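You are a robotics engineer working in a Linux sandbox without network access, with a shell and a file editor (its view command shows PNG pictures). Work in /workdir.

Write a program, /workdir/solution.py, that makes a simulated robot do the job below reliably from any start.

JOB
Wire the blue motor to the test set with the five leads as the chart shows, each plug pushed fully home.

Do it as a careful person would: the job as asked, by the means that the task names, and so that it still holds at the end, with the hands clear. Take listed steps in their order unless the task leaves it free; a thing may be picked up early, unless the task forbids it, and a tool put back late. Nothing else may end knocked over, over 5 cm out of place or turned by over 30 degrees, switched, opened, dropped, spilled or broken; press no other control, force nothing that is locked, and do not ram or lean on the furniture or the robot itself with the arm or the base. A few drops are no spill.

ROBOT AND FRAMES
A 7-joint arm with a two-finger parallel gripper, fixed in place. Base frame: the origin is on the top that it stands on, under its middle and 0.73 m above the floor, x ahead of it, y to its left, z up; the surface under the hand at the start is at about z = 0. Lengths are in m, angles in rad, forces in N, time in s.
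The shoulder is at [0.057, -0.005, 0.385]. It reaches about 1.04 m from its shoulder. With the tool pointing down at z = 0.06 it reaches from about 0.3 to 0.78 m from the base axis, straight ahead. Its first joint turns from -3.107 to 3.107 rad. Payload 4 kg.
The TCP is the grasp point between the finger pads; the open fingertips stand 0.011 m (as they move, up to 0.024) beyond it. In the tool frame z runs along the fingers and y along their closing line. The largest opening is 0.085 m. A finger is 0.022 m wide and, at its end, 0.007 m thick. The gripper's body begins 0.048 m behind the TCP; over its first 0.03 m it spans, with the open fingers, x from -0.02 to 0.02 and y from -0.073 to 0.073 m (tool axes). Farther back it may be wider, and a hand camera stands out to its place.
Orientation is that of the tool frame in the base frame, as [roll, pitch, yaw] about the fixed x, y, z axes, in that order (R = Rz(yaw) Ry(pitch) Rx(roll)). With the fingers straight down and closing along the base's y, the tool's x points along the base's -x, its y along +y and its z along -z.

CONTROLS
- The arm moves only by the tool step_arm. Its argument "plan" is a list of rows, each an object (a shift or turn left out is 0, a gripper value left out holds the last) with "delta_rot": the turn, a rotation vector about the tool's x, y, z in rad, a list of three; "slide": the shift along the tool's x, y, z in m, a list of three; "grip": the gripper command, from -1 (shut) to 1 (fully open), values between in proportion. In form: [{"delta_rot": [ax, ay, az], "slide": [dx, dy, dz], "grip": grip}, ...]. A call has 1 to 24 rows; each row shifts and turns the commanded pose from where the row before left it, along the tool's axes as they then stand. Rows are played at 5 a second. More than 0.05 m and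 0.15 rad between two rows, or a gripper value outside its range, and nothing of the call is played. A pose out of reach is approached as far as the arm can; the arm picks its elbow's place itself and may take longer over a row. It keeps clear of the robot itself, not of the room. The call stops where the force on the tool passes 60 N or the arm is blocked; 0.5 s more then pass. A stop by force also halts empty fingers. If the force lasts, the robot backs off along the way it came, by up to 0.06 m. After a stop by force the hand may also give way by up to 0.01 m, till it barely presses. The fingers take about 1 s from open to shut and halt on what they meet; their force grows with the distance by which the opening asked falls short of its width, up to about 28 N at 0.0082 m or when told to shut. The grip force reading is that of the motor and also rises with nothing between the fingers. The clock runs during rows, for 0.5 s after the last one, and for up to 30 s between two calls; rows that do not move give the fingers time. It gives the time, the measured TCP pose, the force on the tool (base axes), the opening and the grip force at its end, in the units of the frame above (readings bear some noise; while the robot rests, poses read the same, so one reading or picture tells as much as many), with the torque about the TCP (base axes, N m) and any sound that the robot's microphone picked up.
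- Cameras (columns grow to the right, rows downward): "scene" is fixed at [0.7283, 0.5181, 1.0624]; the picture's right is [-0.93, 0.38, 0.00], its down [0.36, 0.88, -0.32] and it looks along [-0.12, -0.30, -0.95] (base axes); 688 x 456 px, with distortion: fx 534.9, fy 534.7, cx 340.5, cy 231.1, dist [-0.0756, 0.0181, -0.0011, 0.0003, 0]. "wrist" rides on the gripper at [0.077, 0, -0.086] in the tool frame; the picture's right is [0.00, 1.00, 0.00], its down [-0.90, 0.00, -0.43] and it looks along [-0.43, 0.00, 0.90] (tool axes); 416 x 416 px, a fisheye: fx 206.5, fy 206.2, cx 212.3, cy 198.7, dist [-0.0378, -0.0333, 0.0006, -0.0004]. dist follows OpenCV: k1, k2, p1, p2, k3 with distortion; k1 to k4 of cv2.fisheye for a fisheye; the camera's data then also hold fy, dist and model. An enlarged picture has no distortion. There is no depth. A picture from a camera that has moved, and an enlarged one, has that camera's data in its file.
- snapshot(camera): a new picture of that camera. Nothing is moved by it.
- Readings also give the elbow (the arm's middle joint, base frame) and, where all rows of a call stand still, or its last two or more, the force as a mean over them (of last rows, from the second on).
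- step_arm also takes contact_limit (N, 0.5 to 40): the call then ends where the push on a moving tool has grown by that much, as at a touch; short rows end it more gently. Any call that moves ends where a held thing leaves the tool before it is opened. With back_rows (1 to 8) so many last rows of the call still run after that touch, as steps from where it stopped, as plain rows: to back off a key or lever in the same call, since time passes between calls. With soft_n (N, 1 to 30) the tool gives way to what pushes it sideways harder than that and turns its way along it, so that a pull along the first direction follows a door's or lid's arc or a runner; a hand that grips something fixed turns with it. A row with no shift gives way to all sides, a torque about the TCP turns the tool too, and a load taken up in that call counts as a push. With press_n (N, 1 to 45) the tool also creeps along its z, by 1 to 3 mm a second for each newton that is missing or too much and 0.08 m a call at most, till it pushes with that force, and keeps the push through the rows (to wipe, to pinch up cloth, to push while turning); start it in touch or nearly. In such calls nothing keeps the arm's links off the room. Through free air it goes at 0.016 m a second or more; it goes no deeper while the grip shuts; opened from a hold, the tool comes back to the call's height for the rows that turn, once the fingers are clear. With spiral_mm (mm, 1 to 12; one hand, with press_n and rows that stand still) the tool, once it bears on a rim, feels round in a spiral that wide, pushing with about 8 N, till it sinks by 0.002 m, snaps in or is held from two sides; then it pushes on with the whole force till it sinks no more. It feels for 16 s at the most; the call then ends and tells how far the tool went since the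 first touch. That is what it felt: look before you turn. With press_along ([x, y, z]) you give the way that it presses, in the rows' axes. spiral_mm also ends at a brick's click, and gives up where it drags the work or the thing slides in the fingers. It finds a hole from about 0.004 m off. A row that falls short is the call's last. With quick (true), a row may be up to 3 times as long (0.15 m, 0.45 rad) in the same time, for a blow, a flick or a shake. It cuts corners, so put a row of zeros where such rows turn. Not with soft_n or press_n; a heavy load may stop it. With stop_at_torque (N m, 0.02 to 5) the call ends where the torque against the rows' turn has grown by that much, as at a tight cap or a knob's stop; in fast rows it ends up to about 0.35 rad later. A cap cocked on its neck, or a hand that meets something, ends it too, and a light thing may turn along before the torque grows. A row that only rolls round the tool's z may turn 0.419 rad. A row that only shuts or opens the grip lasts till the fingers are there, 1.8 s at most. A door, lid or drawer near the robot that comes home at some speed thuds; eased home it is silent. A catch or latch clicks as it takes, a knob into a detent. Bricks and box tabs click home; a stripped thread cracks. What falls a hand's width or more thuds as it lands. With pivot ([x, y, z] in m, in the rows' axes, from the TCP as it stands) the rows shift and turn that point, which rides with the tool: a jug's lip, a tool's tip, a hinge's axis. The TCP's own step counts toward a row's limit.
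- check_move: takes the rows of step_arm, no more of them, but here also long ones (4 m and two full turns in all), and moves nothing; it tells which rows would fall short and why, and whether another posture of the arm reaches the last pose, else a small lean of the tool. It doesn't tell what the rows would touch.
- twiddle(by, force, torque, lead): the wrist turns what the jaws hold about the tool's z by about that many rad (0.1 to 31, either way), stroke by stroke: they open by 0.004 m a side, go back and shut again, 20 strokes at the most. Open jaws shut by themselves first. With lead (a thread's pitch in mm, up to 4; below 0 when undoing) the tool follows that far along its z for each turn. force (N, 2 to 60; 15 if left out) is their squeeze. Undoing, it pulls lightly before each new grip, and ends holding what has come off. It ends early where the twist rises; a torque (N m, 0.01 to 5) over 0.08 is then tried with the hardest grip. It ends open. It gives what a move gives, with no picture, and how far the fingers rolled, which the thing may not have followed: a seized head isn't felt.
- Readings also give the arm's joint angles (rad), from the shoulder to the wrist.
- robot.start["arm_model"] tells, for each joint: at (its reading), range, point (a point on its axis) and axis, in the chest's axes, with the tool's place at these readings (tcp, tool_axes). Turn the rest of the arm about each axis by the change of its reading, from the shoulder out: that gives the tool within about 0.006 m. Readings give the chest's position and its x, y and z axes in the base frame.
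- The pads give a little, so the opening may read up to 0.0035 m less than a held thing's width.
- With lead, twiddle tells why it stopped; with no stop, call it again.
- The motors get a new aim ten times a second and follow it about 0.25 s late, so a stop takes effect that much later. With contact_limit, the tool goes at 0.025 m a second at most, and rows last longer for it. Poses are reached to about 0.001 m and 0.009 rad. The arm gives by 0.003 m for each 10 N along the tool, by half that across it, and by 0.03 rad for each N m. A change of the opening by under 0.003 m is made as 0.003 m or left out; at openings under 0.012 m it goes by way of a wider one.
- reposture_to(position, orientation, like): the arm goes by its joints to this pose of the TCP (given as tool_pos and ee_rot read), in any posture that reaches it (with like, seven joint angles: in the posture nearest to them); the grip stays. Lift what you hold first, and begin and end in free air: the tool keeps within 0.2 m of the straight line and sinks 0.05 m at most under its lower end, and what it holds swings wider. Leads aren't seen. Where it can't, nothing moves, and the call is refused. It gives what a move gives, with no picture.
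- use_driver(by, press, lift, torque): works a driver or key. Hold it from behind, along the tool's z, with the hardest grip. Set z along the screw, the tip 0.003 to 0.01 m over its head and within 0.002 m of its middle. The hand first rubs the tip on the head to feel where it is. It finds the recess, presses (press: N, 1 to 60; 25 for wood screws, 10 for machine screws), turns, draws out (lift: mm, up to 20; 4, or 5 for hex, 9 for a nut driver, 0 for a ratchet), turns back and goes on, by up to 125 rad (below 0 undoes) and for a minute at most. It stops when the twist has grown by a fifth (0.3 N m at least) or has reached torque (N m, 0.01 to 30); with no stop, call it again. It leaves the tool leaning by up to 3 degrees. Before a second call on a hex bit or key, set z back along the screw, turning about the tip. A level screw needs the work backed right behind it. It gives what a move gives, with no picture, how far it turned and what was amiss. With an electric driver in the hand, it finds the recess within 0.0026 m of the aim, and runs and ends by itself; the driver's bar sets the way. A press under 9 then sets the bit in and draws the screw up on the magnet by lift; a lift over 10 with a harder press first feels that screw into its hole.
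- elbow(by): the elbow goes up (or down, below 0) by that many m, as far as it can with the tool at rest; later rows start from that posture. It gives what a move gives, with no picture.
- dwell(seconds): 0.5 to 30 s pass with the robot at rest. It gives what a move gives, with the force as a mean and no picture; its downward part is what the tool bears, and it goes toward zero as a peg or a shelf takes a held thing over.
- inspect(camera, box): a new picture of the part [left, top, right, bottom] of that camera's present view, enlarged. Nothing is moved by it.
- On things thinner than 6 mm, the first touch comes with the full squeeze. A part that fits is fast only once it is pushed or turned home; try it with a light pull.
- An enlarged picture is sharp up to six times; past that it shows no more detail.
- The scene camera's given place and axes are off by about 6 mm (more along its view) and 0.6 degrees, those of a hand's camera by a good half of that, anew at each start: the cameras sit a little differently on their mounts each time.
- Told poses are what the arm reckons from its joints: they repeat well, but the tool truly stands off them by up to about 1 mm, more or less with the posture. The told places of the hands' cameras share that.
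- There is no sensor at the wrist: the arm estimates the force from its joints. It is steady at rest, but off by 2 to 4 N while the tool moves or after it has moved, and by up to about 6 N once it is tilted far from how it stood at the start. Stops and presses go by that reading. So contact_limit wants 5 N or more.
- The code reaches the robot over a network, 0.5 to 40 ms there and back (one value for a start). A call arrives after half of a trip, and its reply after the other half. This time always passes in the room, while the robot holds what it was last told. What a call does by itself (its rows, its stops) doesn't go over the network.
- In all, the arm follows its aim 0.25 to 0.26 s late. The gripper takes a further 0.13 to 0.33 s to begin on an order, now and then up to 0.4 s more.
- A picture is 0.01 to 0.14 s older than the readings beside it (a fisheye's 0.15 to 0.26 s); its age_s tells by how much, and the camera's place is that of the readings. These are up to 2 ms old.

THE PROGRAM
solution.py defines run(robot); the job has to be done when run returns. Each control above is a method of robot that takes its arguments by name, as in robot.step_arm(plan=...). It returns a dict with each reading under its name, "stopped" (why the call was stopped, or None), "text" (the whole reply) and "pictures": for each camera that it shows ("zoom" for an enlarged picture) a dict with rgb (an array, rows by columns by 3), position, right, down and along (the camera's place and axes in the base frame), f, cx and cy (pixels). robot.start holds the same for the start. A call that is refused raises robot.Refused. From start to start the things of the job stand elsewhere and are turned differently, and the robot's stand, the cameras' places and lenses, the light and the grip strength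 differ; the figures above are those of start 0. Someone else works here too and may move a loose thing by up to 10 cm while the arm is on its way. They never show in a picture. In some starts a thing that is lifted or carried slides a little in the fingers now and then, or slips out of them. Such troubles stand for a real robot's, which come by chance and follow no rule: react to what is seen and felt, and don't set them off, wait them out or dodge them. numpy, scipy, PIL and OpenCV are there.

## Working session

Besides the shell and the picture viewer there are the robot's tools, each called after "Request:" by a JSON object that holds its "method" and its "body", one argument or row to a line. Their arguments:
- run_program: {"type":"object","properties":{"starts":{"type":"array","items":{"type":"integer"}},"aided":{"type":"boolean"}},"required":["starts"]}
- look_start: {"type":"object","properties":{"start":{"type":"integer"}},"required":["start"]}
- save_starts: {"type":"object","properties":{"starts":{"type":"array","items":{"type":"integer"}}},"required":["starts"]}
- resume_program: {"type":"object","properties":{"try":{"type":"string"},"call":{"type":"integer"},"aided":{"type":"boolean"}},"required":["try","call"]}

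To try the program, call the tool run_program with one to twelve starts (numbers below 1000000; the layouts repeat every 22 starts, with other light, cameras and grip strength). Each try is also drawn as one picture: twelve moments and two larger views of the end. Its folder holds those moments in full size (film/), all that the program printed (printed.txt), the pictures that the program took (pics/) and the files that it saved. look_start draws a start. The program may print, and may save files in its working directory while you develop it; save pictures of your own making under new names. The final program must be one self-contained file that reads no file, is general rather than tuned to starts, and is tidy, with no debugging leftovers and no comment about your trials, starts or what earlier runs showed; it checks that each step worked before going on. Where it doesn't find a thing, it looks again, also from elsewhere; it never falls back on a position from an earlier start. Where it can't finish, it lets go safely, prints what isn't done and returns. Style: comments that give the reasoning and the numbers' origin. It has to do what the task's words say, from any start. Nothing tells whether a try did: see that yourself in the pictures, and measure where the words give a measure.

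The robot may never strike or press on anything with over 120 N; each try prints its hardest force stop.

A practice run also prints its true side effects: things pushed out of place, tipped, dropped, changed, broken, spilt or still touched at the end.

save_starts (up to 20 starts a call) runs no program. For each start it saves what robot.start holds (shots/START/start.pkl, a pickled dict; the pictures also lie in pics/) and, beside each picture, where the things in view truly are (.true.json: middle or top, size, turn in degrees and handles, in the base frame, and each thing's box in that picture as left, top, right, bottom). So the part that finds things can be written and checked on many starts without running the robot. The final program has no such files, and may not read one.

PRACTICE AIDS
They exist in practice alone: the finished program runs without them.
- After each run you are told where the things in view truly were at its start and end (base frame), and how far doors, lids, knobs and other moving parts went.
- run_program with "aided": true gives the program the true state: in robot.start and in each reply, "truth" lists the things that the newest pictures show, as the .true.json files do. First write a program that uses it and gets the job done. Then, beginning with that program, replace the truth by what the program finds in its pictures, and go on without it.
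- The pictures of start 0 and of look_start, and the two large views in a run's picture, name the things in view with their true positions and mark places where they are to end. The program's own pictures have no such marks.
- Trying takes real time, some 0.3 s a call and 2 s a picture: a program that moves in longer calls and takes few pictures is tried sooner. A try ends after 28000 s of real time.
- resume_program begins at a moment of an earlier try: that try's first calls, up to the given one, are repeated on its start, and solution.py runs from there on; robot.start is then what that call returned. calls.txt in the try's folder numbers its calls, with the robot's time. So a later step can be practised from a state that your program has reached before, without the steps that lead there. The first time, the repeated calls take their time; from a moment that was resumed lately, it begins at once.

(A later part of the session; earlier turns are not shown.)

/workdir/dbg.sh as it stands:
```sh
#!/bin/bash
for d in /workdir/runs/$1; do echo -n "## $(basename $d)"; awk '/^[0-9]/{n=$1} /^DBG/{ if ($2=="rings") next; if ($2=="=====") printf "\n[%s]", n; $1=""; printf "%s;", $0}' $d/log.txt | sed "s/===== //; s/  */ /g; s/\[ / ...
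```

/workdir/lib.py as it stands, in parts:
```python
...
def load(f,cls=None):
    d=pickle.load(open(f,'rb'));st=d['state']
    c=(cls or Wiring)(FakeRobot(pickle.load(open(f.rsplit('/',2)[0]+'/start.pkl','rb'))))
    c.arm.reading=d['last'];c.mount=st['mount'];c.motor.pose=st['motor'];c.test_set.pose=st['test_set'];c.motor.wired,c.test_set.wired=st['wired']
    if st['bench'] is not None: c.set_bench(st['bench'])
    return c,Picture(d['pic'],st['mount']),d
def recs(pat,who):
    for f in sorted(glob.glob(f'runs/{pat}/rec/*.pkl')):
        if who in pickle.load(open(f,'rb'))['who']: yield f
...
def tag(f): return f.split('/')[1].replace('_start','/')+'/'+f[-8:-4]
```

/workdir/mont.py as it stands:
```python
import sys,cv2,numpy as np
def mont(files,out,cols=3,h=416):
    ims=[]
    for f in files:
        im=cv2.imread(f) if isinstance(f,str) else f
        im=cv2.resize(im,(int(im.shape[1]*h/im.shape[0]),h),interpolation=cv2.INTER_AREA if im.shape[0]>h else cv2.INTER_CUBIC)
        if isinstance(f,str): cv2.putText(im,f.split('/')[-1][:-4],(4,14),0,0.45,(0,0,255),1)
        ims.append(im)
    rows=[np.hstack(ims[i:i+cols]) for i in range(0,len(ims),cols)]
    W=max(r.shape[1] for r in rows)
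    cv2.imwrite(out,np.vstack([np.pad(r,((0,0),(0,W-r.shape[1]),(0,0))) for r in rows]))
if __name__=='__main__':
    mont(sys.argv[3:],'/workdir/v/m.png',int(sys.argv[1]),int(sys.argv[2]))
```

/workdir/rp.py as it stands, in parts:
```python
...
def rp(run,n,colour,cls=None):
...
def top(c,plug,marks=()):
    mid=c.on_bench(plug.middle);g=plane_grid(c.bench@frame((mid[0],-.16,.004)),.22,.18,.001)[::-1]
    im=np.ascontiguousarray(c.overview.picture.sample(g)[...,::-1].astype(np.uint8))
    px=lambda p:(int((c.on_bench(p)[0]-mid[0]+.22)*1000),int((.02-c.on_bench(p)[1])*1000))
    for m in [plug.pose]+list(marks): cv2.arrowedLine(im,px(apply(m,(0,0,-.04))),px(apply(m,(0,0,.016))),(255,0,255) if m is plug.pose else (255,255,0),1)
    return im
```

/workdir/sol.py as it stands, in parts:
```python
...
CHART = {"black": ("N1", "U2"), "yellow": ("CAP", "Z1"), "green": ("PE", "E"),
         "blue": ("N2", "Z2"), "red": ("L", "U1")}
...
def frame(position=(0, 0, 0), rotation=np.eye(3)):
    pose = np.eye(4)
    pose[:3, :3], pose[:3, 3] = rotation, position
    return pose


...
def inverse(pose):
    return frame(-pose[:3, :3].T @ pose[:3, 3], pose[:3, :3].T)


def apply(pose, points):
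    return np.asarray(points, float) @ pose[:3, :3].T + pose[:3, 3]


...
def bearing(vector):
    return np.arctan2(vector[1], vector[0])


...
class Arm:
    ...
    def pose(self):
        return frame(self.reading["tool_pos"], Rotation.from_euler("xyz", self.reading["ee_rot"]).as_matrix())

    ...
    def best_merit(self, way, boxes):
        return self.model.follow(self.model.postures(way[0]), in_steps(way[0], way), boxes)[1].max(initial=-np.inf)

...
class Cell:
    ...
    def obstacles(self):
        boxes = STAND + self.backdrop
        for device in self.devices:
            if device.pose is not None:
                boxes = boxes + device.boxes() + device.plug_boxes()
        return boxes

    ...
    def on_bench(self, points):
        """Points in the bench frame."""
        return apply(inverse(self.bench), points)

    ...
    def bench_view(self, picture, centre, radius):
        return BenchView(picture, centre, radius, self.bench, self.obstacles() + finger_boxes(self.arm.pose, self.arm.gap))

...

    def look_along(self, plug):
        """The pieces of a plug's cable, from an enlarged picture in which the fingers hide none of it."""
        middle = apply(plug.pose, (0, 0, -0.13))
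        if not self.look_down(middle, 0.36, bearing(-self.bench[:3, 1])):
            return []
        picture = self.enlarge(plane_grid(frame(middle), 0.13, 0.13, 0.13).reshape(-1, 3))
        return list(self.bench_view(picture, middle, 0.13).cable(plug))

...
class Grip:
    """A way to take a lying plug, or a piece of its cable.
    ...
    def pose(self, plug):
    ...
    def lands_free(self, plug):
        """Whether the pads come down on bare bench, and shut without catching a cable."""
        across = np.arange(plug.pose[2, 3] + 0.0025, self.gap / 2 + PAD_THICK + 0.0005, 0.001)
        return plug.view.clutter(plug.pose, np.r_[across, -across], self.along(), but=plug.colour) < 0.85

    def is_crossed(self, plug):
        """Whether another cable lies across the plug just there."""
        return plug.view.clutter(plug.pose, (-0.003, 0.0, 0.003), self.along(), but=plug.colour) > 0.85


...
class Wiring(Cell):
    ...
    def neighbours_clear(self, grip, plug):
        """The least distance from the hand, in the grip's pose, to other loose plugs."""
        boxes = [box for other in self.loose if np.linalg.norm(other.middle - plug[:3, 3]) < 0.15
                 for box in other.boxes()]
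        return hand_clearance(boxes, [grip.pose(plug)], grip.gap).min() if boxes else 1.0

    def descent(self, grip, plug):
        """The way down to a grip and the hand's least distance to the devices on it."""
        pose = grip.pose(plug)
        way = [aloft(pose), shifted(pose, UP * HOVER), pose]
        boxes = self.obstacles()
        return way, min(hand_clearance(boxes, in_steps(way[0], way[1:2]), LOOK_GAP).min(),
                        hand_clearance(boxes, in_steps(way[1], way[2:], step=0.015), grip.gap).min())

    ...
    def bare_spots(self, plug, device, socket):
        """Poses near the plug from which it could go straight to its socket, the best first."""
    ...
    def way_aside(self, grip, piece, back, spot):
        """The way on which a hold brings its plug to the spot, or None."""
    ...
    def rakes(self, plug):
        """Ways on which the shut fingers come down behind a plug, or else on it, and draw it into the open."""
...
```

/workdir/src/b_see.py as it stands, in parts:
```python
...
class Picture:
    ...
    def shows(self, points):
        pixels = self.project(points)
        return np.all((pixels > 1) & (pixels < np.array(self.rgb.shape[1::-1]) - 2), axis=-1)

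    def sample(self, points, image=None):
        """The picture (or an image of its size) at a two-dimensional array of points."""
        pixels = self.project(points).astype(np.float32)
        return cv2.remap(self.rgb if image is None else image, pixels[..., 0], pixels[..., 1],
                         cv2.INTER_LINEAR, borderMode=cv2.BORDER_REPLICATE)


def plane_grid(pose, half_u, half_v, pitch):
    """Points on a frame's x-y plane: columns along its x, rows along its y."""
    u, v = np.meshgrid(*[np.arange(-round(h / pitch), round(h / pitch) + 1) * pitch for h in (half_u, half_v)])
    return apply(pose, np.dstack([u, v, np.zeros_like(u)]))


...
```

```bash
cd /workdir; cat lib.py rec.py close_eval.py; cat trap.py; cat tops.py | head -30
```

```text
from sol import *
import pickle,glob,json,time,sys
from mont import mont
np.set_printoptions(precision=4,suppress=True,linewidth=160)
class FakeRobot:
    class Refused(Exception): pass
    def __init__(s,start): s.start=start
    def check_move(s,**k): return {}
def load(f,cls=None):
    d=pickle.load(open(f,'rb'));st=d['state']
    c=(cls or Wiring)(FakeRobot(pickle.load(open(f.rsplit('/',2)[0]+'/start.pkl','rb'))))
    c.arm.reading=d['last'];c.mount=st['mount'];c.motor.pose=st['motor'];c.test_set.pose=st['test_set'];c.motor.wired,c.test_set.wired=st['wired']
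    if st['bench'] is not None: c.set_bench(st['bench'])
    return c,Picture(d['pic'],st['mount']),d
def recs(pat,who):
    for f in sorted(glob.glob(f'runs/{pat}/rec/*.pkl')):
        if who in pickle.load(open(f,'rb'))['who']: yield f
def draw(p,pts=(),label='',col=(255,0,255)):
    im=np.ascontiguousarray(p.rgb[...,::-1].astype(np.uint8))
    for x in (p.project(pts) if len(pts) else []): cv2.circle(im,(int(x[0]*8),int(x[1]*8)),8,col,-1,cv2.LINE_AA,3)
    cv2.putText(im,label,(4,14),0,0.5,(0,0,255),1);return im
def tag(f): return f.split('/')[1].replace('_start','/')+'/'+f[-8:-4]
"""Development only: a robot proxy that records calls, pictures and truth."""
import pickle, time, numpy as np, cv2, traceback, sys, os
KNOWN=('time_s','tool_pos','ee_rot','contact_force','wrist_torque','finger_gap','gripper_force','joint angles','elbow','chest position','chest axes',"joints allow a turn about the tool's z of",'mean force')
def out(*a):
    with open('log.txt','a') as f: print(*a,file=f)
class Rec:
    def __init__(s,robot,n0=0):
        s._r=robot;s.start=robot.start;s.Refused=robot.Refused;s.n=n0;s.last=robot.start;s.t0=time.time()
        os.makedirs('rec',exist_ok=True)
        pickle.dump(robot.start,open('start.pkl','wb'))
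        s.truth=robot.start.get('truth');s.job=None
    def __getattr__(s,name):
        f=getattr(s._r,name)
        def call(**k):
            s.n+=1
            who='/'.join(fr.name for fr in traceback.extract_stack()[:-1] if fr.filename.endswith('sol.py'))[-60:]
            try: r=f(**k)
            except s.Refused as e:
                out(s.n,name,'REFUSED',e,who);raise
            if r.get('truth'): s.truth=r['truth']
            if 'tool_pos' in r:
                s.last=r
                extra=[l[:80] for l in r['text'].split('\n') if l.split(':')[0] not in KNOWN]
                if name=='reposture_to': extra.append('like '+str(np.round(np.subtract(r['joint angles'],k['like']),2).tolist()))
                extra=[e for e in extra if not e.startswith(('hardest press','stops so far','mean force'))]
                out(s.n,name[:4],'t',r['time_s'],'p',r['tool_pos'],'F',r['contact_force'],'gap',r['finger_gap'],'q',np.round(r['joint angles'],1).tolist(),who.split('/',0)[0][-34:],extra or '')
            elif name=='check_move':
                if 'would fall short' in r['text']: out(s.n,'check',r['text'][:170],who[-30:])
            for cam,pic in r.get('pictures',{}).items():
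                st={}
                if s.job is not None:
                    st=dict(mount=s.job.mount,motor=s.job.motor.pose,test_set=s.job.test_set.pose,wired=(dict(s.job.motor.wired),dict(s.job.test_set.wired)),bench=s.job.bench)
                pickle.dump(dict(pic=pic,last={a:b for a,b in s.last.items() if a not in('pictures','truth')},truth=r.get('truth'),who=who,state=st),open(f'rec/{s.n:04d}.pkl','wb'))
                out(s.n,'pic',cam,'f',pic['f'],who[-40:])
            return r
        return call
from lib import *
R=pickle.load(open('v/close.pkl','rb'));ims=[];E=[]
for r in R:
    c,p,d=load(r['f']);c.enlarge=lambda pts:p;T=r['T']
    s=c.look_closer(Plug(r['col'],lying_plug(*T['centre'][:2],0)@frame(-BODY_MIDDLE),1,None))
    e=s and apply(inverse(s.pose),T['centre'])*1000+(0,0,10.5)
    if s is None or abs(e[2])>4 or abs(e[1])>3:
        print(tag(r['f']),r['col'],r['again'],e if s is None else (e.round(1),round(s.likeness,2)),T['centre'][2])
        ims.append(cv2.resize(draw(p,apply(s.pose,[(0,0,z) for z in np.linspace(-BODY,PIN,30)]) if s else (),tag(r['f'])),(300,300)))
    else: E.append(e)
print(len(E),np.mean(E,0),np.std(E,0));mont(ims,'v/m.png',6,300)
from sol import *
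from rec import out
def shot(c,dev,half=.2):
    p=Picture(c.robot.start['pictures']['scene'],np.eye(4))
    px=p.project(apply(dev.pose,[(x,y,z) for x in(-half,half) for y in(-.14,.14) for z in(-dev.height,0)]))
    lo=np.maximum(px.min(0),0);hi=np.minimum(px.max(0),(687,455))
    c.robot.inspect(camera='scene',box=np.r_[lo,hi].astype(int).tolist())
def about(pose,point,vec):
    return pose@frame(point)@frame(rotation=turn(vec))@frame(-np.array(point))@inverse(pose)
def shaft_ways(c,roll,swing,pitch=rad(13)):
    M=c.motor.pose
    R=turn(M[:3,0]*roll)@hand_rotation(bearing(-M[:3,0]),0)
    g=frame(apply(M,(-.100,0,-.0785))-R@(0,0,.004),R)
    foot=(.052,0,-.138);heel=(.105,0,-.133)
    def at(p,s):
        A=about(M,foot,(0,min(p,rad(5.4)),0));M1=A@M
        B=about(M1,heel,(0,max(0,p-rad(5.4)),0));H=apply(M1,heel)
        return about(frame(),H,UP*s)@B@A@g
    up=[at(p,0) for p in np.linspace(0,pitch,5)[1:]]
    sw=[at(pitch,s) for s in np.linspace(0,swing,6)[1:]]
    dn=[at(p,swing) for p in np.linspace(pitch,0,5)[1:]]
    P=apply(about(frame(),apply(M,heel),UP*swing)@M,(.034,0,0))
    back=[about(frame(),P,-UP*s)@dn[-1] for s in np.linspace(0,swing,6)[1:]]
    return g,up,sw,dn,back
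def finish(c,dev):
    c.rise();c.look_down(dev.pose[:3,3]+c.bench[:3,1]*.1,.35,bearing(c.bench[:3,1]));c.snapshot();shot(c,dev,.3)
def lift(c,roll,swing):
    arm=c.arm;g,up,sw,dn,back=shaft_ways(c,roll,swing)
    pre=g@frame((0,0,-.045));way=[aloft(pre),pre,g]+up+sw+dn+back
    ok=arm.travel(way,STAND+c.backdrop+[BENCH]);out('DBG travel',ok)
    if not ok: return
    arm.open_to(.03);arm.move([pre]);arm.rest();c.snapshot()
    arm.attempt([g],step=.005,contact_limit=10);arm.settle_at(g);arm.open_to(0);arm.rest()
    for name,w in(('up',up),('swing',sw),('down',dn),('back',back)):
        for p in w:
            ok=arm.attempt([p],step=.004,angle=.03)
            out('DBG',name,'' if ok else 'STOP',np.round((arm.pose[:3,3]-p[:3,3])*1000).astype(int),np.round(arm.force).astype(int),round(arm.gap*1000,1))
            if not ok or arm.gap<.008: break
        shot(c,c.motor)
        if not ok or arm.gap<.008: break
    arm.open_to(.03);arm.attempt([arm.pose@frame((0,0,-.04))]);finish(c,c.motor)
def haul(c,plug,dev,pts,limit,lay=False):
    """pts: where the held plug goes, in dev's frame at bench level"""
    arm=c.arm;T=dev.pose@frame((0,0,-dev.height));why=[];arm.open_to(.02)
    for grip,piece,back in itertools.islice(c.holds(plug),14):
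        down=c.descent(grip,piece.pose)[0];g=down[-1];off=g[:3,3]-piece.pose[:3,3]
        for yaw,tip in ([(0,0),(-20,0)] if lay else [(y,t) for t in (0,40) for y in (0,40,-40,80)]):
            way=[shifted(g,UP*.012)]
            for i,p in enumerate(pts):
                part=(i+1)/len(pts);R=turn(UP*rad(yaw)*part)@turn(-piece.pose[:3,1]*rad(-tip)*part)
                way.append(frame(apply(T,p)+R@off+UP*.004*(not lay),R@g[:3,:3]))
            cl=hand_clearance(c.obstacles(),in_steps(way[0],way),.013).min();m=arm.best_merit(down+way,c.obstacles()+[BENCH]) if cl>.002 else None
            why.append((round(cl,3),m and round(m,2)))
            if m and m>.1 and arm.travel(down+way,c.obstacles()+[BENCH]): break
        else: continue
        break
    else:
        out('DBG no haul',str(why[:16]).replace('np.float64',''));return False
    out('DBG hold',np.round(list(vars(grip).values()),2),back,yaw,tip)
    c.pick_up((piece if back else c.look_again(plug,grip)).pose,grip);c.trail+=way
    if lay:
        arm.attempt(way[:-1],step=.01,contact_limit=15);c.lower(way[-1]);c.let_go();return True
    k=0;F=0
    for p in in_steps(arm.pose,way,step=.02 if F<5 else .01,angle=.2):
        ok=arm.attempt([p],step=.005);F=np.linalg.norm(arm.force)
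        if F>5: out('DBG pull',(apply(inverse(T),arm.pose[:3,3]-R@off)*100).round().astype(int),int(F),round(arm.gap*1000,1));k+=1
        if F>5 and k%2: shot(c,dev,.3)
        if not ok or F>limit or arm.gap<.002: break
    out('DBG ended',ok,int(F),arm.gap)
    shot(c,dev,.3);c.recover();return True
def shove(c,u,d):
    arm=c.arm;T=c.test_set.pose@frame((0,0,-.07));arm.open_to(0)
    for side in (90,0,180,-90):
      for tilt in (0,15,30):
        R=turn(T[:3,1]*-rad(tilt))@turn(T[:3,0]*rad(-20))@hand_rotation(bearing(T[:3,0])+rad(side),0)
        at=lambda v,z=.045:frame(apply(T,(u,v,z))-R@(0,0,TIP_Z),R)
        way=[aloft(at(.10)),at(.10),at(.08-d)]
        if arm.travel(way,STAND+[arm.wall,BENCH]): break
      else: continue
      break
    out('DBG shove',side,tilt);arm.move(way[1:2])
    for v in np.arange(.08,.08-d,-.015):
        ok=arm.attempt([at(v)],step=.004);out('DBG v',round(v,3),ok,np.round(arm.force).astype(int))
        if not ok or np.linalg.norm(arm.force)>40: break
    arm.attempt([at(v+.02)]);c.rise()
def go(c,n):
    c.survey();c.measure_edge();go2(c,n)
def go2(c,n):
    if n%22==13:
        c.look_down(c.test_set.pose[:3,3]+c.bench[:3,0]*.1,.35,bearing(c.bench[:3,1]));c.snapshot();shot(c,c.test_set,.3)
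        shove(c,{35:.10,57:.03}[n],{35:.075,57:.06}[n])
        c.look_down(c.test_set.pose[:3,3]+c.bench[:3,0]*.1,.35,bearing(c.bench[:3,1]));c.snapshot();shot(c,c.test_set,.3)
    elif n in(29,54,37): c.arm.open_to(.02);lift(c,rad(-55),rad(35))
    else:
        shot(c,c.motor)
        plug=c.find_plug('black',c.motor);u=apply(inverse(c.motor.pose),plug.pose[:3,3])
        out('DBG near plug',u.round(3))
        haul(c,plug,c.motor,[(u[0]+.03,.06,.025),(u[0]+.03,.085,.0065)],20,lay=True);c.rise()
        plug=c.find_plug('black',c.test_set);shot(c,c.motor)
        haul(c,plug,c.motor,[(.38,.13,.08),(.36,.18,.22),(.32,.2,.38),(.28,.2,.53)],12);finish(c,c.motor)
# usage: tops.py run:call:colour ...   rectified overviews after these calls
from rp import *
ims=[]
for a in sys.argv[1:]:
    run,n,col=a.split(':');r=rp(run.replace('/','_start'),int(n),col)
    if not r: continue
    c,plug=r
    im=top(c,plug);cv2.putText(im,a,(4,14),0,.5,(0,0,255),1)
    mid=c.on_bench(plug.middle);px=lambda p:(int((c.on_bench(p)[0]-mid[0]+.22)*1000),int((.02-c.on_bench(p)[1])*1000))
    for b in [c.motor.boxes()[1],c.motor.boxes()[4],c.test_set.boxes()[0],STAND[0]]:
        P=b.corners()[[0,2,6,4]];cv2.polylines(im,[np.array([px(p) for p in P])],True,(0,255,0),1)
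    ims.append(im)
mont(ims,'v/m.png',4,360)
```

```bash
cd /workdir; cat > t.py <<'E'
from fake import *
c,plug=rp('021_start33',509,'red')
print(c.on_bench(plug.middle),np.degrees(plug.yaw-bearing(c.bench[:3,0])),np.linalg.norm(plug.middle[:2]),c.motor.wired,c.test_set.wired)
dev=c.test_set if 'L' not in c.test_set.wired else c.motor;sock='L' if dev is c.test_set else 'U1'
import time;t=time.time()
spots=list(itertools.islice(c.bare_spots(plug,dev,sock),4));print('spots',[c.on_bench(s[:3,3])[:2].round(2) for s in spots],time.time()-t)
for g in BODY_GRIPS[:21:3]+BODY_GRIPS[21:63:6]+BODY_GRIPS[63::3]:
    way,room=c.descent(g,plug.pose)
    print(np.round([g.back,np.degrees(g.tilt),np.degrees(g.roll),g.flip,g.floor],3),int(g.lands_free(plug)),int(g.is_crossed(plug)),round(c.neighbours_clear(g,plug.pose),3),round(room,3),round(c.arm.best_merit(way,c.obstacles()+[BENCH]),2),[int(c.way_aside(g,plug,0,s) is not None) for s in spots])
cv2.imwrite('v/m.png',top(c,plug,spots))
E
python t.py; ./dbg.sh 021_start33 | tail -8 | cut -c1-400
```

```text
[ 0.1137 -0.2048  0.0065] 0.6889176100689893 0.8217288615828559 {'U2': 'black', 'Z1': 'yellow', 'E': 'green', 'Z2': 'blue'} {'N1': 'black', 'CAP': 'yellow', 'PE': 'green', 'N2': 'blue'}
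spots [array([ 0.11, -0.15]), array([ 0.12, -0.19]), array([ 0.08, -0.17]), array([ 0.08, -0.13])] 2.126460313796997
[0.015 0.    0.    0.    0.   ] 1 0 1.0 -0.003 -inf [1, 0, 1, 1]
[ 0.015 20.     0.     0.     0.   ] 1 0 1.0 -0.013 1.0 [1, 1, 1, 1]
[0.015 0.    0.    1.    0.   ] 1 0 1.0 -0.003 -inf [1, 0, 1, 1]
[ 0.015 20.     0.     1.     0.   ] 1 0 1.0 0.008 -inf [1, 0, 0, 1]
[ 0.015 35.     0.     0.     0.   ] 1 0 1.0 -0.013 0.86 [1, 1, 1, 1]
[ 0.015 48.     0.     0.     0.   ] 1 0 1.0 -0.025 0.52 [1, 1, 1, 1]
[ 0.015 35.     0.     1.     0.   ] 1 0 1.0 0.009 -inf [1, 0, 0, 1]
[ 0.015  0.    12.     0.     0.   ] 1 0 1.0 -0.004 -inf [1, 0, 0, 1]
[ 0.015 20.    12.     0.     0.   ] 1 0 1.0 -0.017 0.94 [1, 0, 0, 1]
[ 0.015  0.    12.     1.     0.   ] 1 0 1.0 -0.004 -inf [1, 0, 0, 1]
[ 0.015 20.    12.     1.     0.   ] 1 0 1.0 0.004 -inf [1, 0, 0, 1]
[ 0.015 35.    12.     0.     0.   ] 1 0 1.0 -0.025 0.62 [1, 0, 0, 1]
[ 0.015 48.    12.     0.     0.   ] 1 0 1.0 -0.033 0.24 [1, 1, 1, 1]
[ 0.015 35.    12.     1.     0.   ] 1 0 1.0 0.006 -inf [1, 0, 0, 1]
[0.015 0.    0.    0.    0.004] 1 0 1.0 -0.003 -inf [1, 1, 1, 1]
[ 0.015 20.     0.     0.     0.004] 1 0 1.0 -0.013 1.0 [1, 1, 1, 1]
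[0.015 0.    0.    1.    0.004] 1 0 1.0 -0.003 -inf [1, 1, 1, 1]
[ 0.015 20.     0.     1.     0.004] 1 0 1.0 0.003 -inf [1, 0, 0, 1]
[576] red set; !! the arm fell short;
[581] red set; !! the arm fell short;
[585] red set; !! the arm fell short;
[589] red motor; nogrip [(1,0,1000,-1)]; rough [.015,.018,.349,.0,.0,.0] [[-.51,-.21],[-.51,-.21],[-.51,-.18]]; slip -1.0; norings; over [0. .3 -.8]; spiral -.0065; norings; over [0. .5 -.7]; spiral -.0068; norings; over [2. -1. -1.1]; spiral -.0069; !! the plug doesnt go home;
[678] red motor; norings; over [.6 .2 -.6]; spiral -.0057; norings; over [-.5 .3 -.8]; spiral -.0051; norings; over [-.7 .5 -.4]; spiral -.0045; !! the plug doesnt go home;
[754] red motor; nogrip [(1,0,1000,3)]; rough [.015,.018,.349,.0,.0,.0] [[-.51,-.19],[-.51,-.19],[-.5,-.17]]; slip 9.2; slip 4.3; slip 2.7; !! the cable keeps drawing the plug out of the pads;
[852] END 8 t 1259.8 real 1969;
```

```bash
cd /workdir; cat > t.py <<'E'
from fake import *
c,plug=rp('021_start33',509,'red')
print(apply(inverse(c.test_set.pose),plug.middle))
for tilt in (10,20,35):
  for roll in (-12,-20):
   for back in (.015,.008):
    g=Grip(back,.018,rad(tilt),rad(roll))
    way,room=c.descent(g,plug.pose)
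    print(tilt,roll,back,round(room,3),round(c.arm.best_merit(way,c.obstacles()+[BENCH]),2))
print([(round(c.arm.best_merit(w,c.obstacles()+[BENCH]),2)) for w in c.rakes(plug)])
E
python t.py; ./dbg.sh 021_start33 | tail -13 | head -6| cut -c1-300
```

```text
[ 0.1306  0.1124 -0.063 ]
10 -12 0.015 -0.001 -inf
10 -12 0.008 -0.001 -inf
10 -20 0.015 0.009 -inf
10 -20 0.008 0.01 -inf
20 -12 0.015 -0.002 0.8
20 -12 0.008 -0.002 0.67
20 -20 0.015 0.007 0.39
20 -20 0.008 0.007 0.17
35 -12 0.015 -0.004 1.0
35 -12 0.008 -0.004 1.0
35 -20 0.015 0.004 1.0
35 -20 0.008 0.005 1.0
[np.float64(-inf), np.float64(-inf), np.float64(-inf), np.float64(-inf), np.float64(-inf), np.float64(-inf), np.float64(-inf), np.float64(-inf), np.float64(-inf), np.float64(-inf), np.float64(-inf), np.float64(-inf), np.float64(-inf), np.float64(-inf), np.float64(-inf), np.float64(-inf), np.float64(-inf), np.float64(-inf), np.float64(-inf), np.float64(-inf), np.float64(-inf), np.float64(-inf), np.float64(-inf), np.float64(-inf), np.float64(-inf), np.float64(-inf), np.float64(-inf), np.float64(-inf), np.float64(-inf), np.float64(-inf), np.float64(-inf)]
[561] red set; !! the arm fell short;
[564] red motor; !! the arm stopped: the arm was blocked;
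[567] red motor; !! the arm stopped: the arm was blocked;
[570] red motor; !! the arm stopped: the arm was blocked;
[573] red motor; !! the arm stopped: the arm was blocked;
[576] red set; !! the arm fell short;
```

View /workdir/v/m.png

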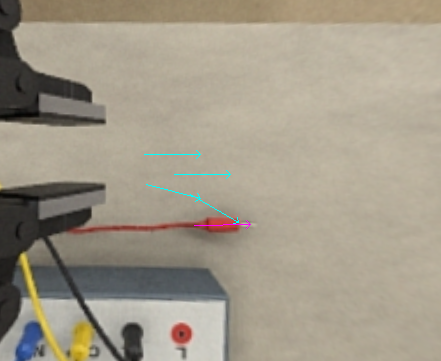

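```bash
cd /workdir; ./dbg.sh 021_start30 | cut -c1-230 | head -16; cat ov.py; cat > t.py <<'E'
from lib import *
prev=None
for f in recs('021_start30','overlook'):
    c,p,d=load(f)
    r=[(t.get('name'),c.on_bench(t['centre'])[:2].round(2).tolist()) for t in d['truth'] if 'red' in str(t.get('name')) and 'plug' in str(t.get('name'))]
    print(f[-8:-4],[x[1] for x in r],end='; ')
print(c.on_bench(c.motor.pose[:3,3]),c.on_bench(c.test_set.pose[:3,3]))
E
python t.py | cut -c1-900
```

```text
## 021_start30
[78] black set; nogrip [(1,0,12,-9)]; rough [.015,.018,.349,.0,.0,.0] [[.22,-.2],[.22,-.2],[.09,-.15]]; slip -.1; over [7.2 0. -0. ]; !! the plug has slid in the fingers;
[130] black set; nogrip [(0,0,44,31)]; rough [.015,.018,.0,.0,.0,.004] [[.07,-.16],[.07,-.16],[.07,-.14]]; slip -1.4; over [-1.2 .8 -.6]; push False -6.4; circle False -7.1 [-12.2,-2.9,25.6]; circle False -7.4 [-12.4,-3.3,29.0]; c
[211] black set; over [-.1 -0. -1.4]; push True -14.8;
[250] black motor; nogrip [(1,0,11,-36)]; rough [.008,.018,.611,.209,1.0,.0] [[-.3,-.18],[-.3,-.18],[-.31,-.13]]; !! the black plug is not where it was;
[274] black motor; nogrip [(1,0,93,-36)]; rough [.008,.018,.611,.209,1.0,.0] [[-.3,-.18],[-.3,-.18],[-.31,-.14]]; !! the black plug is not where it was;
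[295] black motor; nogrip [(1,0,93,-36)]; rough [.008,.018,.611,.209,1.0,.0] [[-.3,-.18],[-.3,-.18],[-.31,-.14]];
[326] black motor; nogrip [(1,0,90,-6)]; rough [.015,.018,.0,.0,.0,.0] [[-.3,-.14],[-.3,-.14],[-.33,-.1]]; slip -3.3; slip -.3; over [-.6 .4 0. ]; push True -1.7;
[384] yellow set; over [-.5 .1 .1]; push True -11.2;
[436] yellow motor; over [.4 .4 .4]; push True -1.9;
[477] green set; over [1.3 .1 -.3]; push True -1.9;
[519] green motor; nogrip [(1,0,27,1)]; rough [.023,.018,.349,.0,.0,.0] [[-.5,-.12],[-.5,-.12],[-.5,-.1]]; slip 1.9; over [-.4 .6 2.3]; push True -1.0;
[572] blue set; nogrip [(1,0,46,-26)]; rough [.015,.018,.349,.0,.0,.0] [[.19,-.16],[.19,-.16],[.16,-.14]]; slip 7.1; slip 6.5; slip 8.4; !! the cable keeps drawing the plug out of the pads;
[624] blue set; over [-.7 -.1 -1.3]; push True -11.3;
[659] blue motor; nogrip [(1,0,27,-22)]; rough [.015,.018,.349,.209,.0,.0] [[-.44,-.23],[-.44,-.23],[-.42,-.15]]; slip 5.2; slip -1.1; over [-2.2 .4 -1.1]; push True -14.2;
[717] red set; over [-.2 -0. -.3]; push True -12.2;
from lib import *
# usage: ov.py run who cols height [from to]
run,who,cols,h=sys.argv[1:5];lo,hi=(int(x) for x in (sys.argv[5:7] or (0,9999)))
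ims=[]
for f in sorted(glob.glob(f'runs/{run}/rec/*.pkl')):
    if not lo<=int(f[-8:-4])<=hi: continue
    d=pickle.load(open(f,'rb'))
    if not any(w in d['who'] for w in who.split(',')): continue
    im=np.ascontiguousarray(d['pic']['rgb'][...,::-1])
    if 'model' in d['pic']: im=np.ascontiguousarray(im[30:290,82:342])
    im=cv2.resize(im,(int(h),int(h)),interpolation=cv2.INTER_AREA if im.shape[0]>int(h) else cv2.INTER_CUBIC)
    cv2.putText(im,f[-8:-4]+' '+d['who'].split('/')[-2][:12],(4,14),0,0.5,(0,0,255),1);ims.append(im)
mont(ims,'v/m.png',int(cols),int(h))
0085 [[0.19, -0.1], [-0.43, -0.1]]; 0136 [[0.19, -0.1], [-0.43, -0.1]]; 0217 [[0.19, -0.1], [-0.43, -0.1]]; 0261 [[0.19, -0.1], [-0.43, -0.1]]; 0282 [[0.19, -0.1], [-0.43, -0.1]]; 0303 [[0.19, -0.1], [-0.43, -0.1]]; 0336 [[0.19, -0.1], [-0.43, -0.1]]; 0396 [[0.19, -0.1], [-0.43, -0.1]]; 0445 [[0.19, -0.1], [-0.43, -0.1]]; 0489 [[0.19, -0.1], [-0.43, -0.1]]; 0529 [[0.17, -0.1], [-0.39, -0.13]]; 0584 [[0.15, -0.1], [-0.34, -0.19]]; 0629 [[0.15, -0.1], [-0.34, -0.19]]; 0669 [[0.15, -0.1], [-0.34, -0.19]]; 0729 [[0.16, -0.11], [-0.18, -0.21]]; 0774 [[0.09, -0.26], [-0.18, -0.25]]; 0785 [[0.09, -0.26], [-0.18, -0.25]]; 0792 [[0.09, -0.26], [-0.18, -0.25]]; 0800 [[0.09, -0.26], [-0.18, -0.25]]; 0809 [[0.09, -0.26], [-0.18, -0.25]]; 0821 [[0.09, -0.26], [-0.18, -0.25]]; 0832 [[0.09, -0.26], [-0.18, -0.25]]; 0840 [[0.09, -0.26], [-0.18, -0.25]]; 0849 [[0.09, -0.26], [-0.18, -0.25]]; 0858 [[0.09,
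```

```bash
cd /workdir; cat > t.py <<'E'
from lib import *
import os
for run in sorted(glob.glob('runs/018_*')+glob.glob('runs/021_*')):
    n=int(run.split('start')[1])
    if n%22 in(7,10,13,15): continue
    seen={};first={}
    for f in sorted(glob.glob(run+'/rec/*.pkl')):
        d=pickle.load(open(f,'rb'))
        if 'overlook' not in d['who'] or not d['truth']: continue
        st=d['state'];M=inverse(st['bench']);m=apply(M,st['motor'][:3,3])
        for col in CHART:
            r=[apply(M,t['centre']) for t in d['truth'] if col in str(t.get('name')) and 'plug' in str(t.get('name'))]
            r=[x for x in r if x[2]<.05]
            if not r: continue
            x=min(r,key=lambda x:x[0])
            if x[0]<-.05: first.setdefault(col,x-m)
            if col in st['wired'][1].values() and col not in st['wired'][0].values(): seen.setdefault(col,x-m)
    print(run[5:],' '.join('%s(%d>%d,%d)'%(c[:3],100*first.get(c,[9])[0],100*seen[c][0],100*seen[c][1]) for c in CHART if c in seen))
E
python t.py | cut -c1-200
```

```text
018_start22 bla(-5>-8,17) yel(-20>-12,28) gre(-20>-23,22) blu(-22>-21,14) red(-12>-10,19)
018_start23 bla(-14>-14,11) yel(-16>-17,23) gre(-24>-24,19) blu(-26>-23,15) red(-10>-10,17)
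018_start25 bla(-7>-7,15) yel(-17>-16,27) gre(-24>-24,23) blu(-20>-2,17) red(-9>-7,11)
018_start26 bla(-9>-9,14) yel(-20>-15,28) gre(-19>-22,27) blu(-19>-19,21) red(-10>-9,20)
018_start27 bla(-14>-14,11) yel(-9>-9,28) gre(-23>-23,19) blu(-7>-8,16) red(-13>-8,19)
018_start28 bla(-4>-7,10) yel(-11>-11,24) gre(-24>-24,19) blu(-20>-21,16) red(-10>-12,17)
018_start34 bla(-9>-9,10) gre(-21>-24,18)
021_start24 bla(-12>-12,12) yel(-20>-16,25) gre(-22>-22,19) blu(-22>-20,14) red(-14>-10,17)
021_start30 bla(-15>-3,10) yel(-8>-8,26) gre(-27>-23,16) blu(-18>-17,6) red(-16>7,4)
021_start31 yel(-13>-13,23) gre(-25>-24,18)
021_start33 bla(-13>-13,13) yel(-21>-14,26) gre(-21>-21,24) blu(-23>-22,14)
021_start34 bla(-9>-9,10) yel(-18>-15,23) gre(-21>-23,19) blu(-21>-19,8) red(-13>-11,17)
021_start36 bla(-11>-13,10) yel(-14>-14,22) gre(-21>-22,17) blu(-25>-21,13) red(-9>-9,15)
021_start38 bla(-17>-14,11) gre(-20>-17,20) blu(-25>-20,13) red(-10>-9,18)
```

```bash
cd /workdir; cat > t.py <<'E'
from lib import *
ims=[]
fs=[f for f in recs('021_start30','overlook')]
pick=[f for f in fs if int(f[-8:-4]) in(217,489,529,584,669,729)]
for f in pick:
    c,p,d=load(f)
    g=plane_grid(c.bench@frame((-.15,-.16,.004)),.42,.18,.0016)[::-1]
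    im=np.ascontiguousarray(p.sample(g)[...,::-1].astype(np.uint8));im[~p.shows(g)]=0
    cv2.putText(im,f[-8:-4],(4,14),0,.5,(0,0,255),1);ims.append(im)
cv2.imwrite('v/m.png',np.vstack([np.hstack(ims[i:i+2]) for i in (0,2,4)]))
E
python t.py
```

```text
(no output)
```

View /workdir/v/m.png

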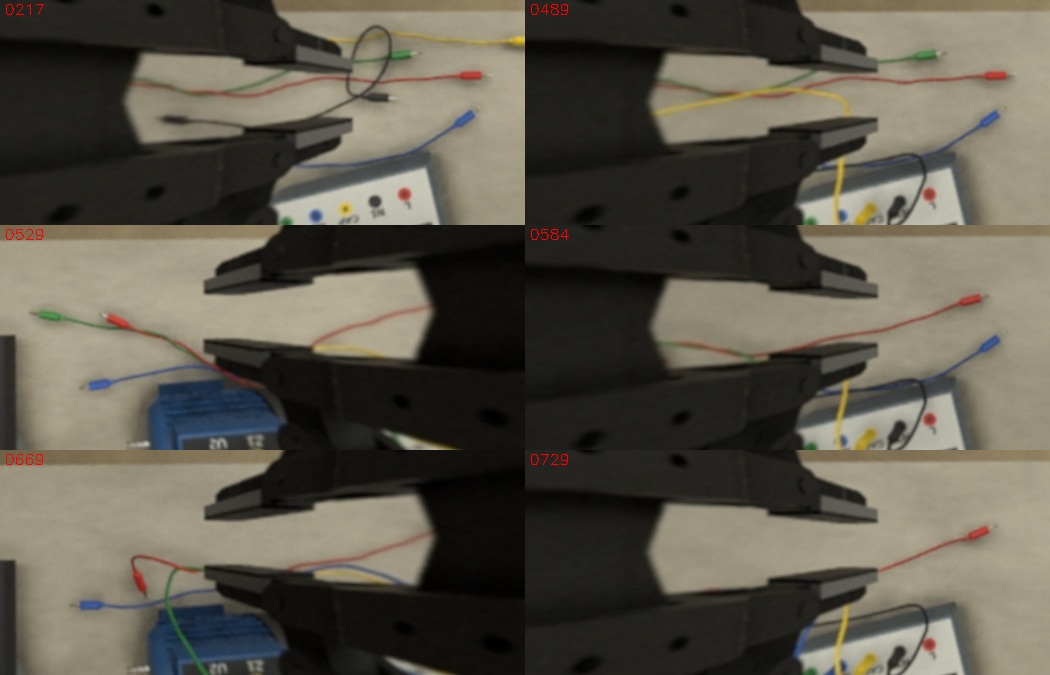

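```bash
cd /workdir; cat > t.py <<'E'
from lib import *
ims=[]
for run in sorted(glob.glob('runs/01[4-8]_*')+glob.glob('runs/021_*')):
    k=0
    for f in sorted(glob.glob(run+'/rec/*.pkl')):
        d=pickle.load(open(f,'rb'))
        if not ('look_closer' in d['who'] or 'look_along' in d['who']): continue
        if 'green' in d['state']['wired'][1].values(): break
        c,p,d=load(f);ray=p.pose[:3,2];mid=p.pose[:3,3]-ray*p.pose[2,3]/ray[2]
        v=c.bench_view(p,mid,.06);px=int(.003*p.focal[0]/np.linalg.norm(p.pose[:3,3]-mid))
        m={k_:cv2.dilate((v.paint[k_]>.8).astype(np.uint8),np.ones((px,px))) for k_ in('red','green','blue','yellow')}
        for a,b in(('red','green'),('red','blue'),('green','yellow')):
            both=(m[a]&m[b]);
            if both.sum()>px*px:
                y,x=np.argwhere(both).mean(0).astype(int);h=px*8
                im=cv2.getRectSubPix(p.rgb[...,::-1].astype(np.uint8),(2*h,2*h),(float(x),float(y)));im=cv2.resize(im,(130,130))
                cv2.putText(im,tag(f)[4:],(2,10),0,.35,(0,0,255),1);ims.append(im);k+=1
        if k>=2: break
print(len(ims));mont(ims[:32],'v/m.png',8,130)
E
python t.py
```

```text
58
```

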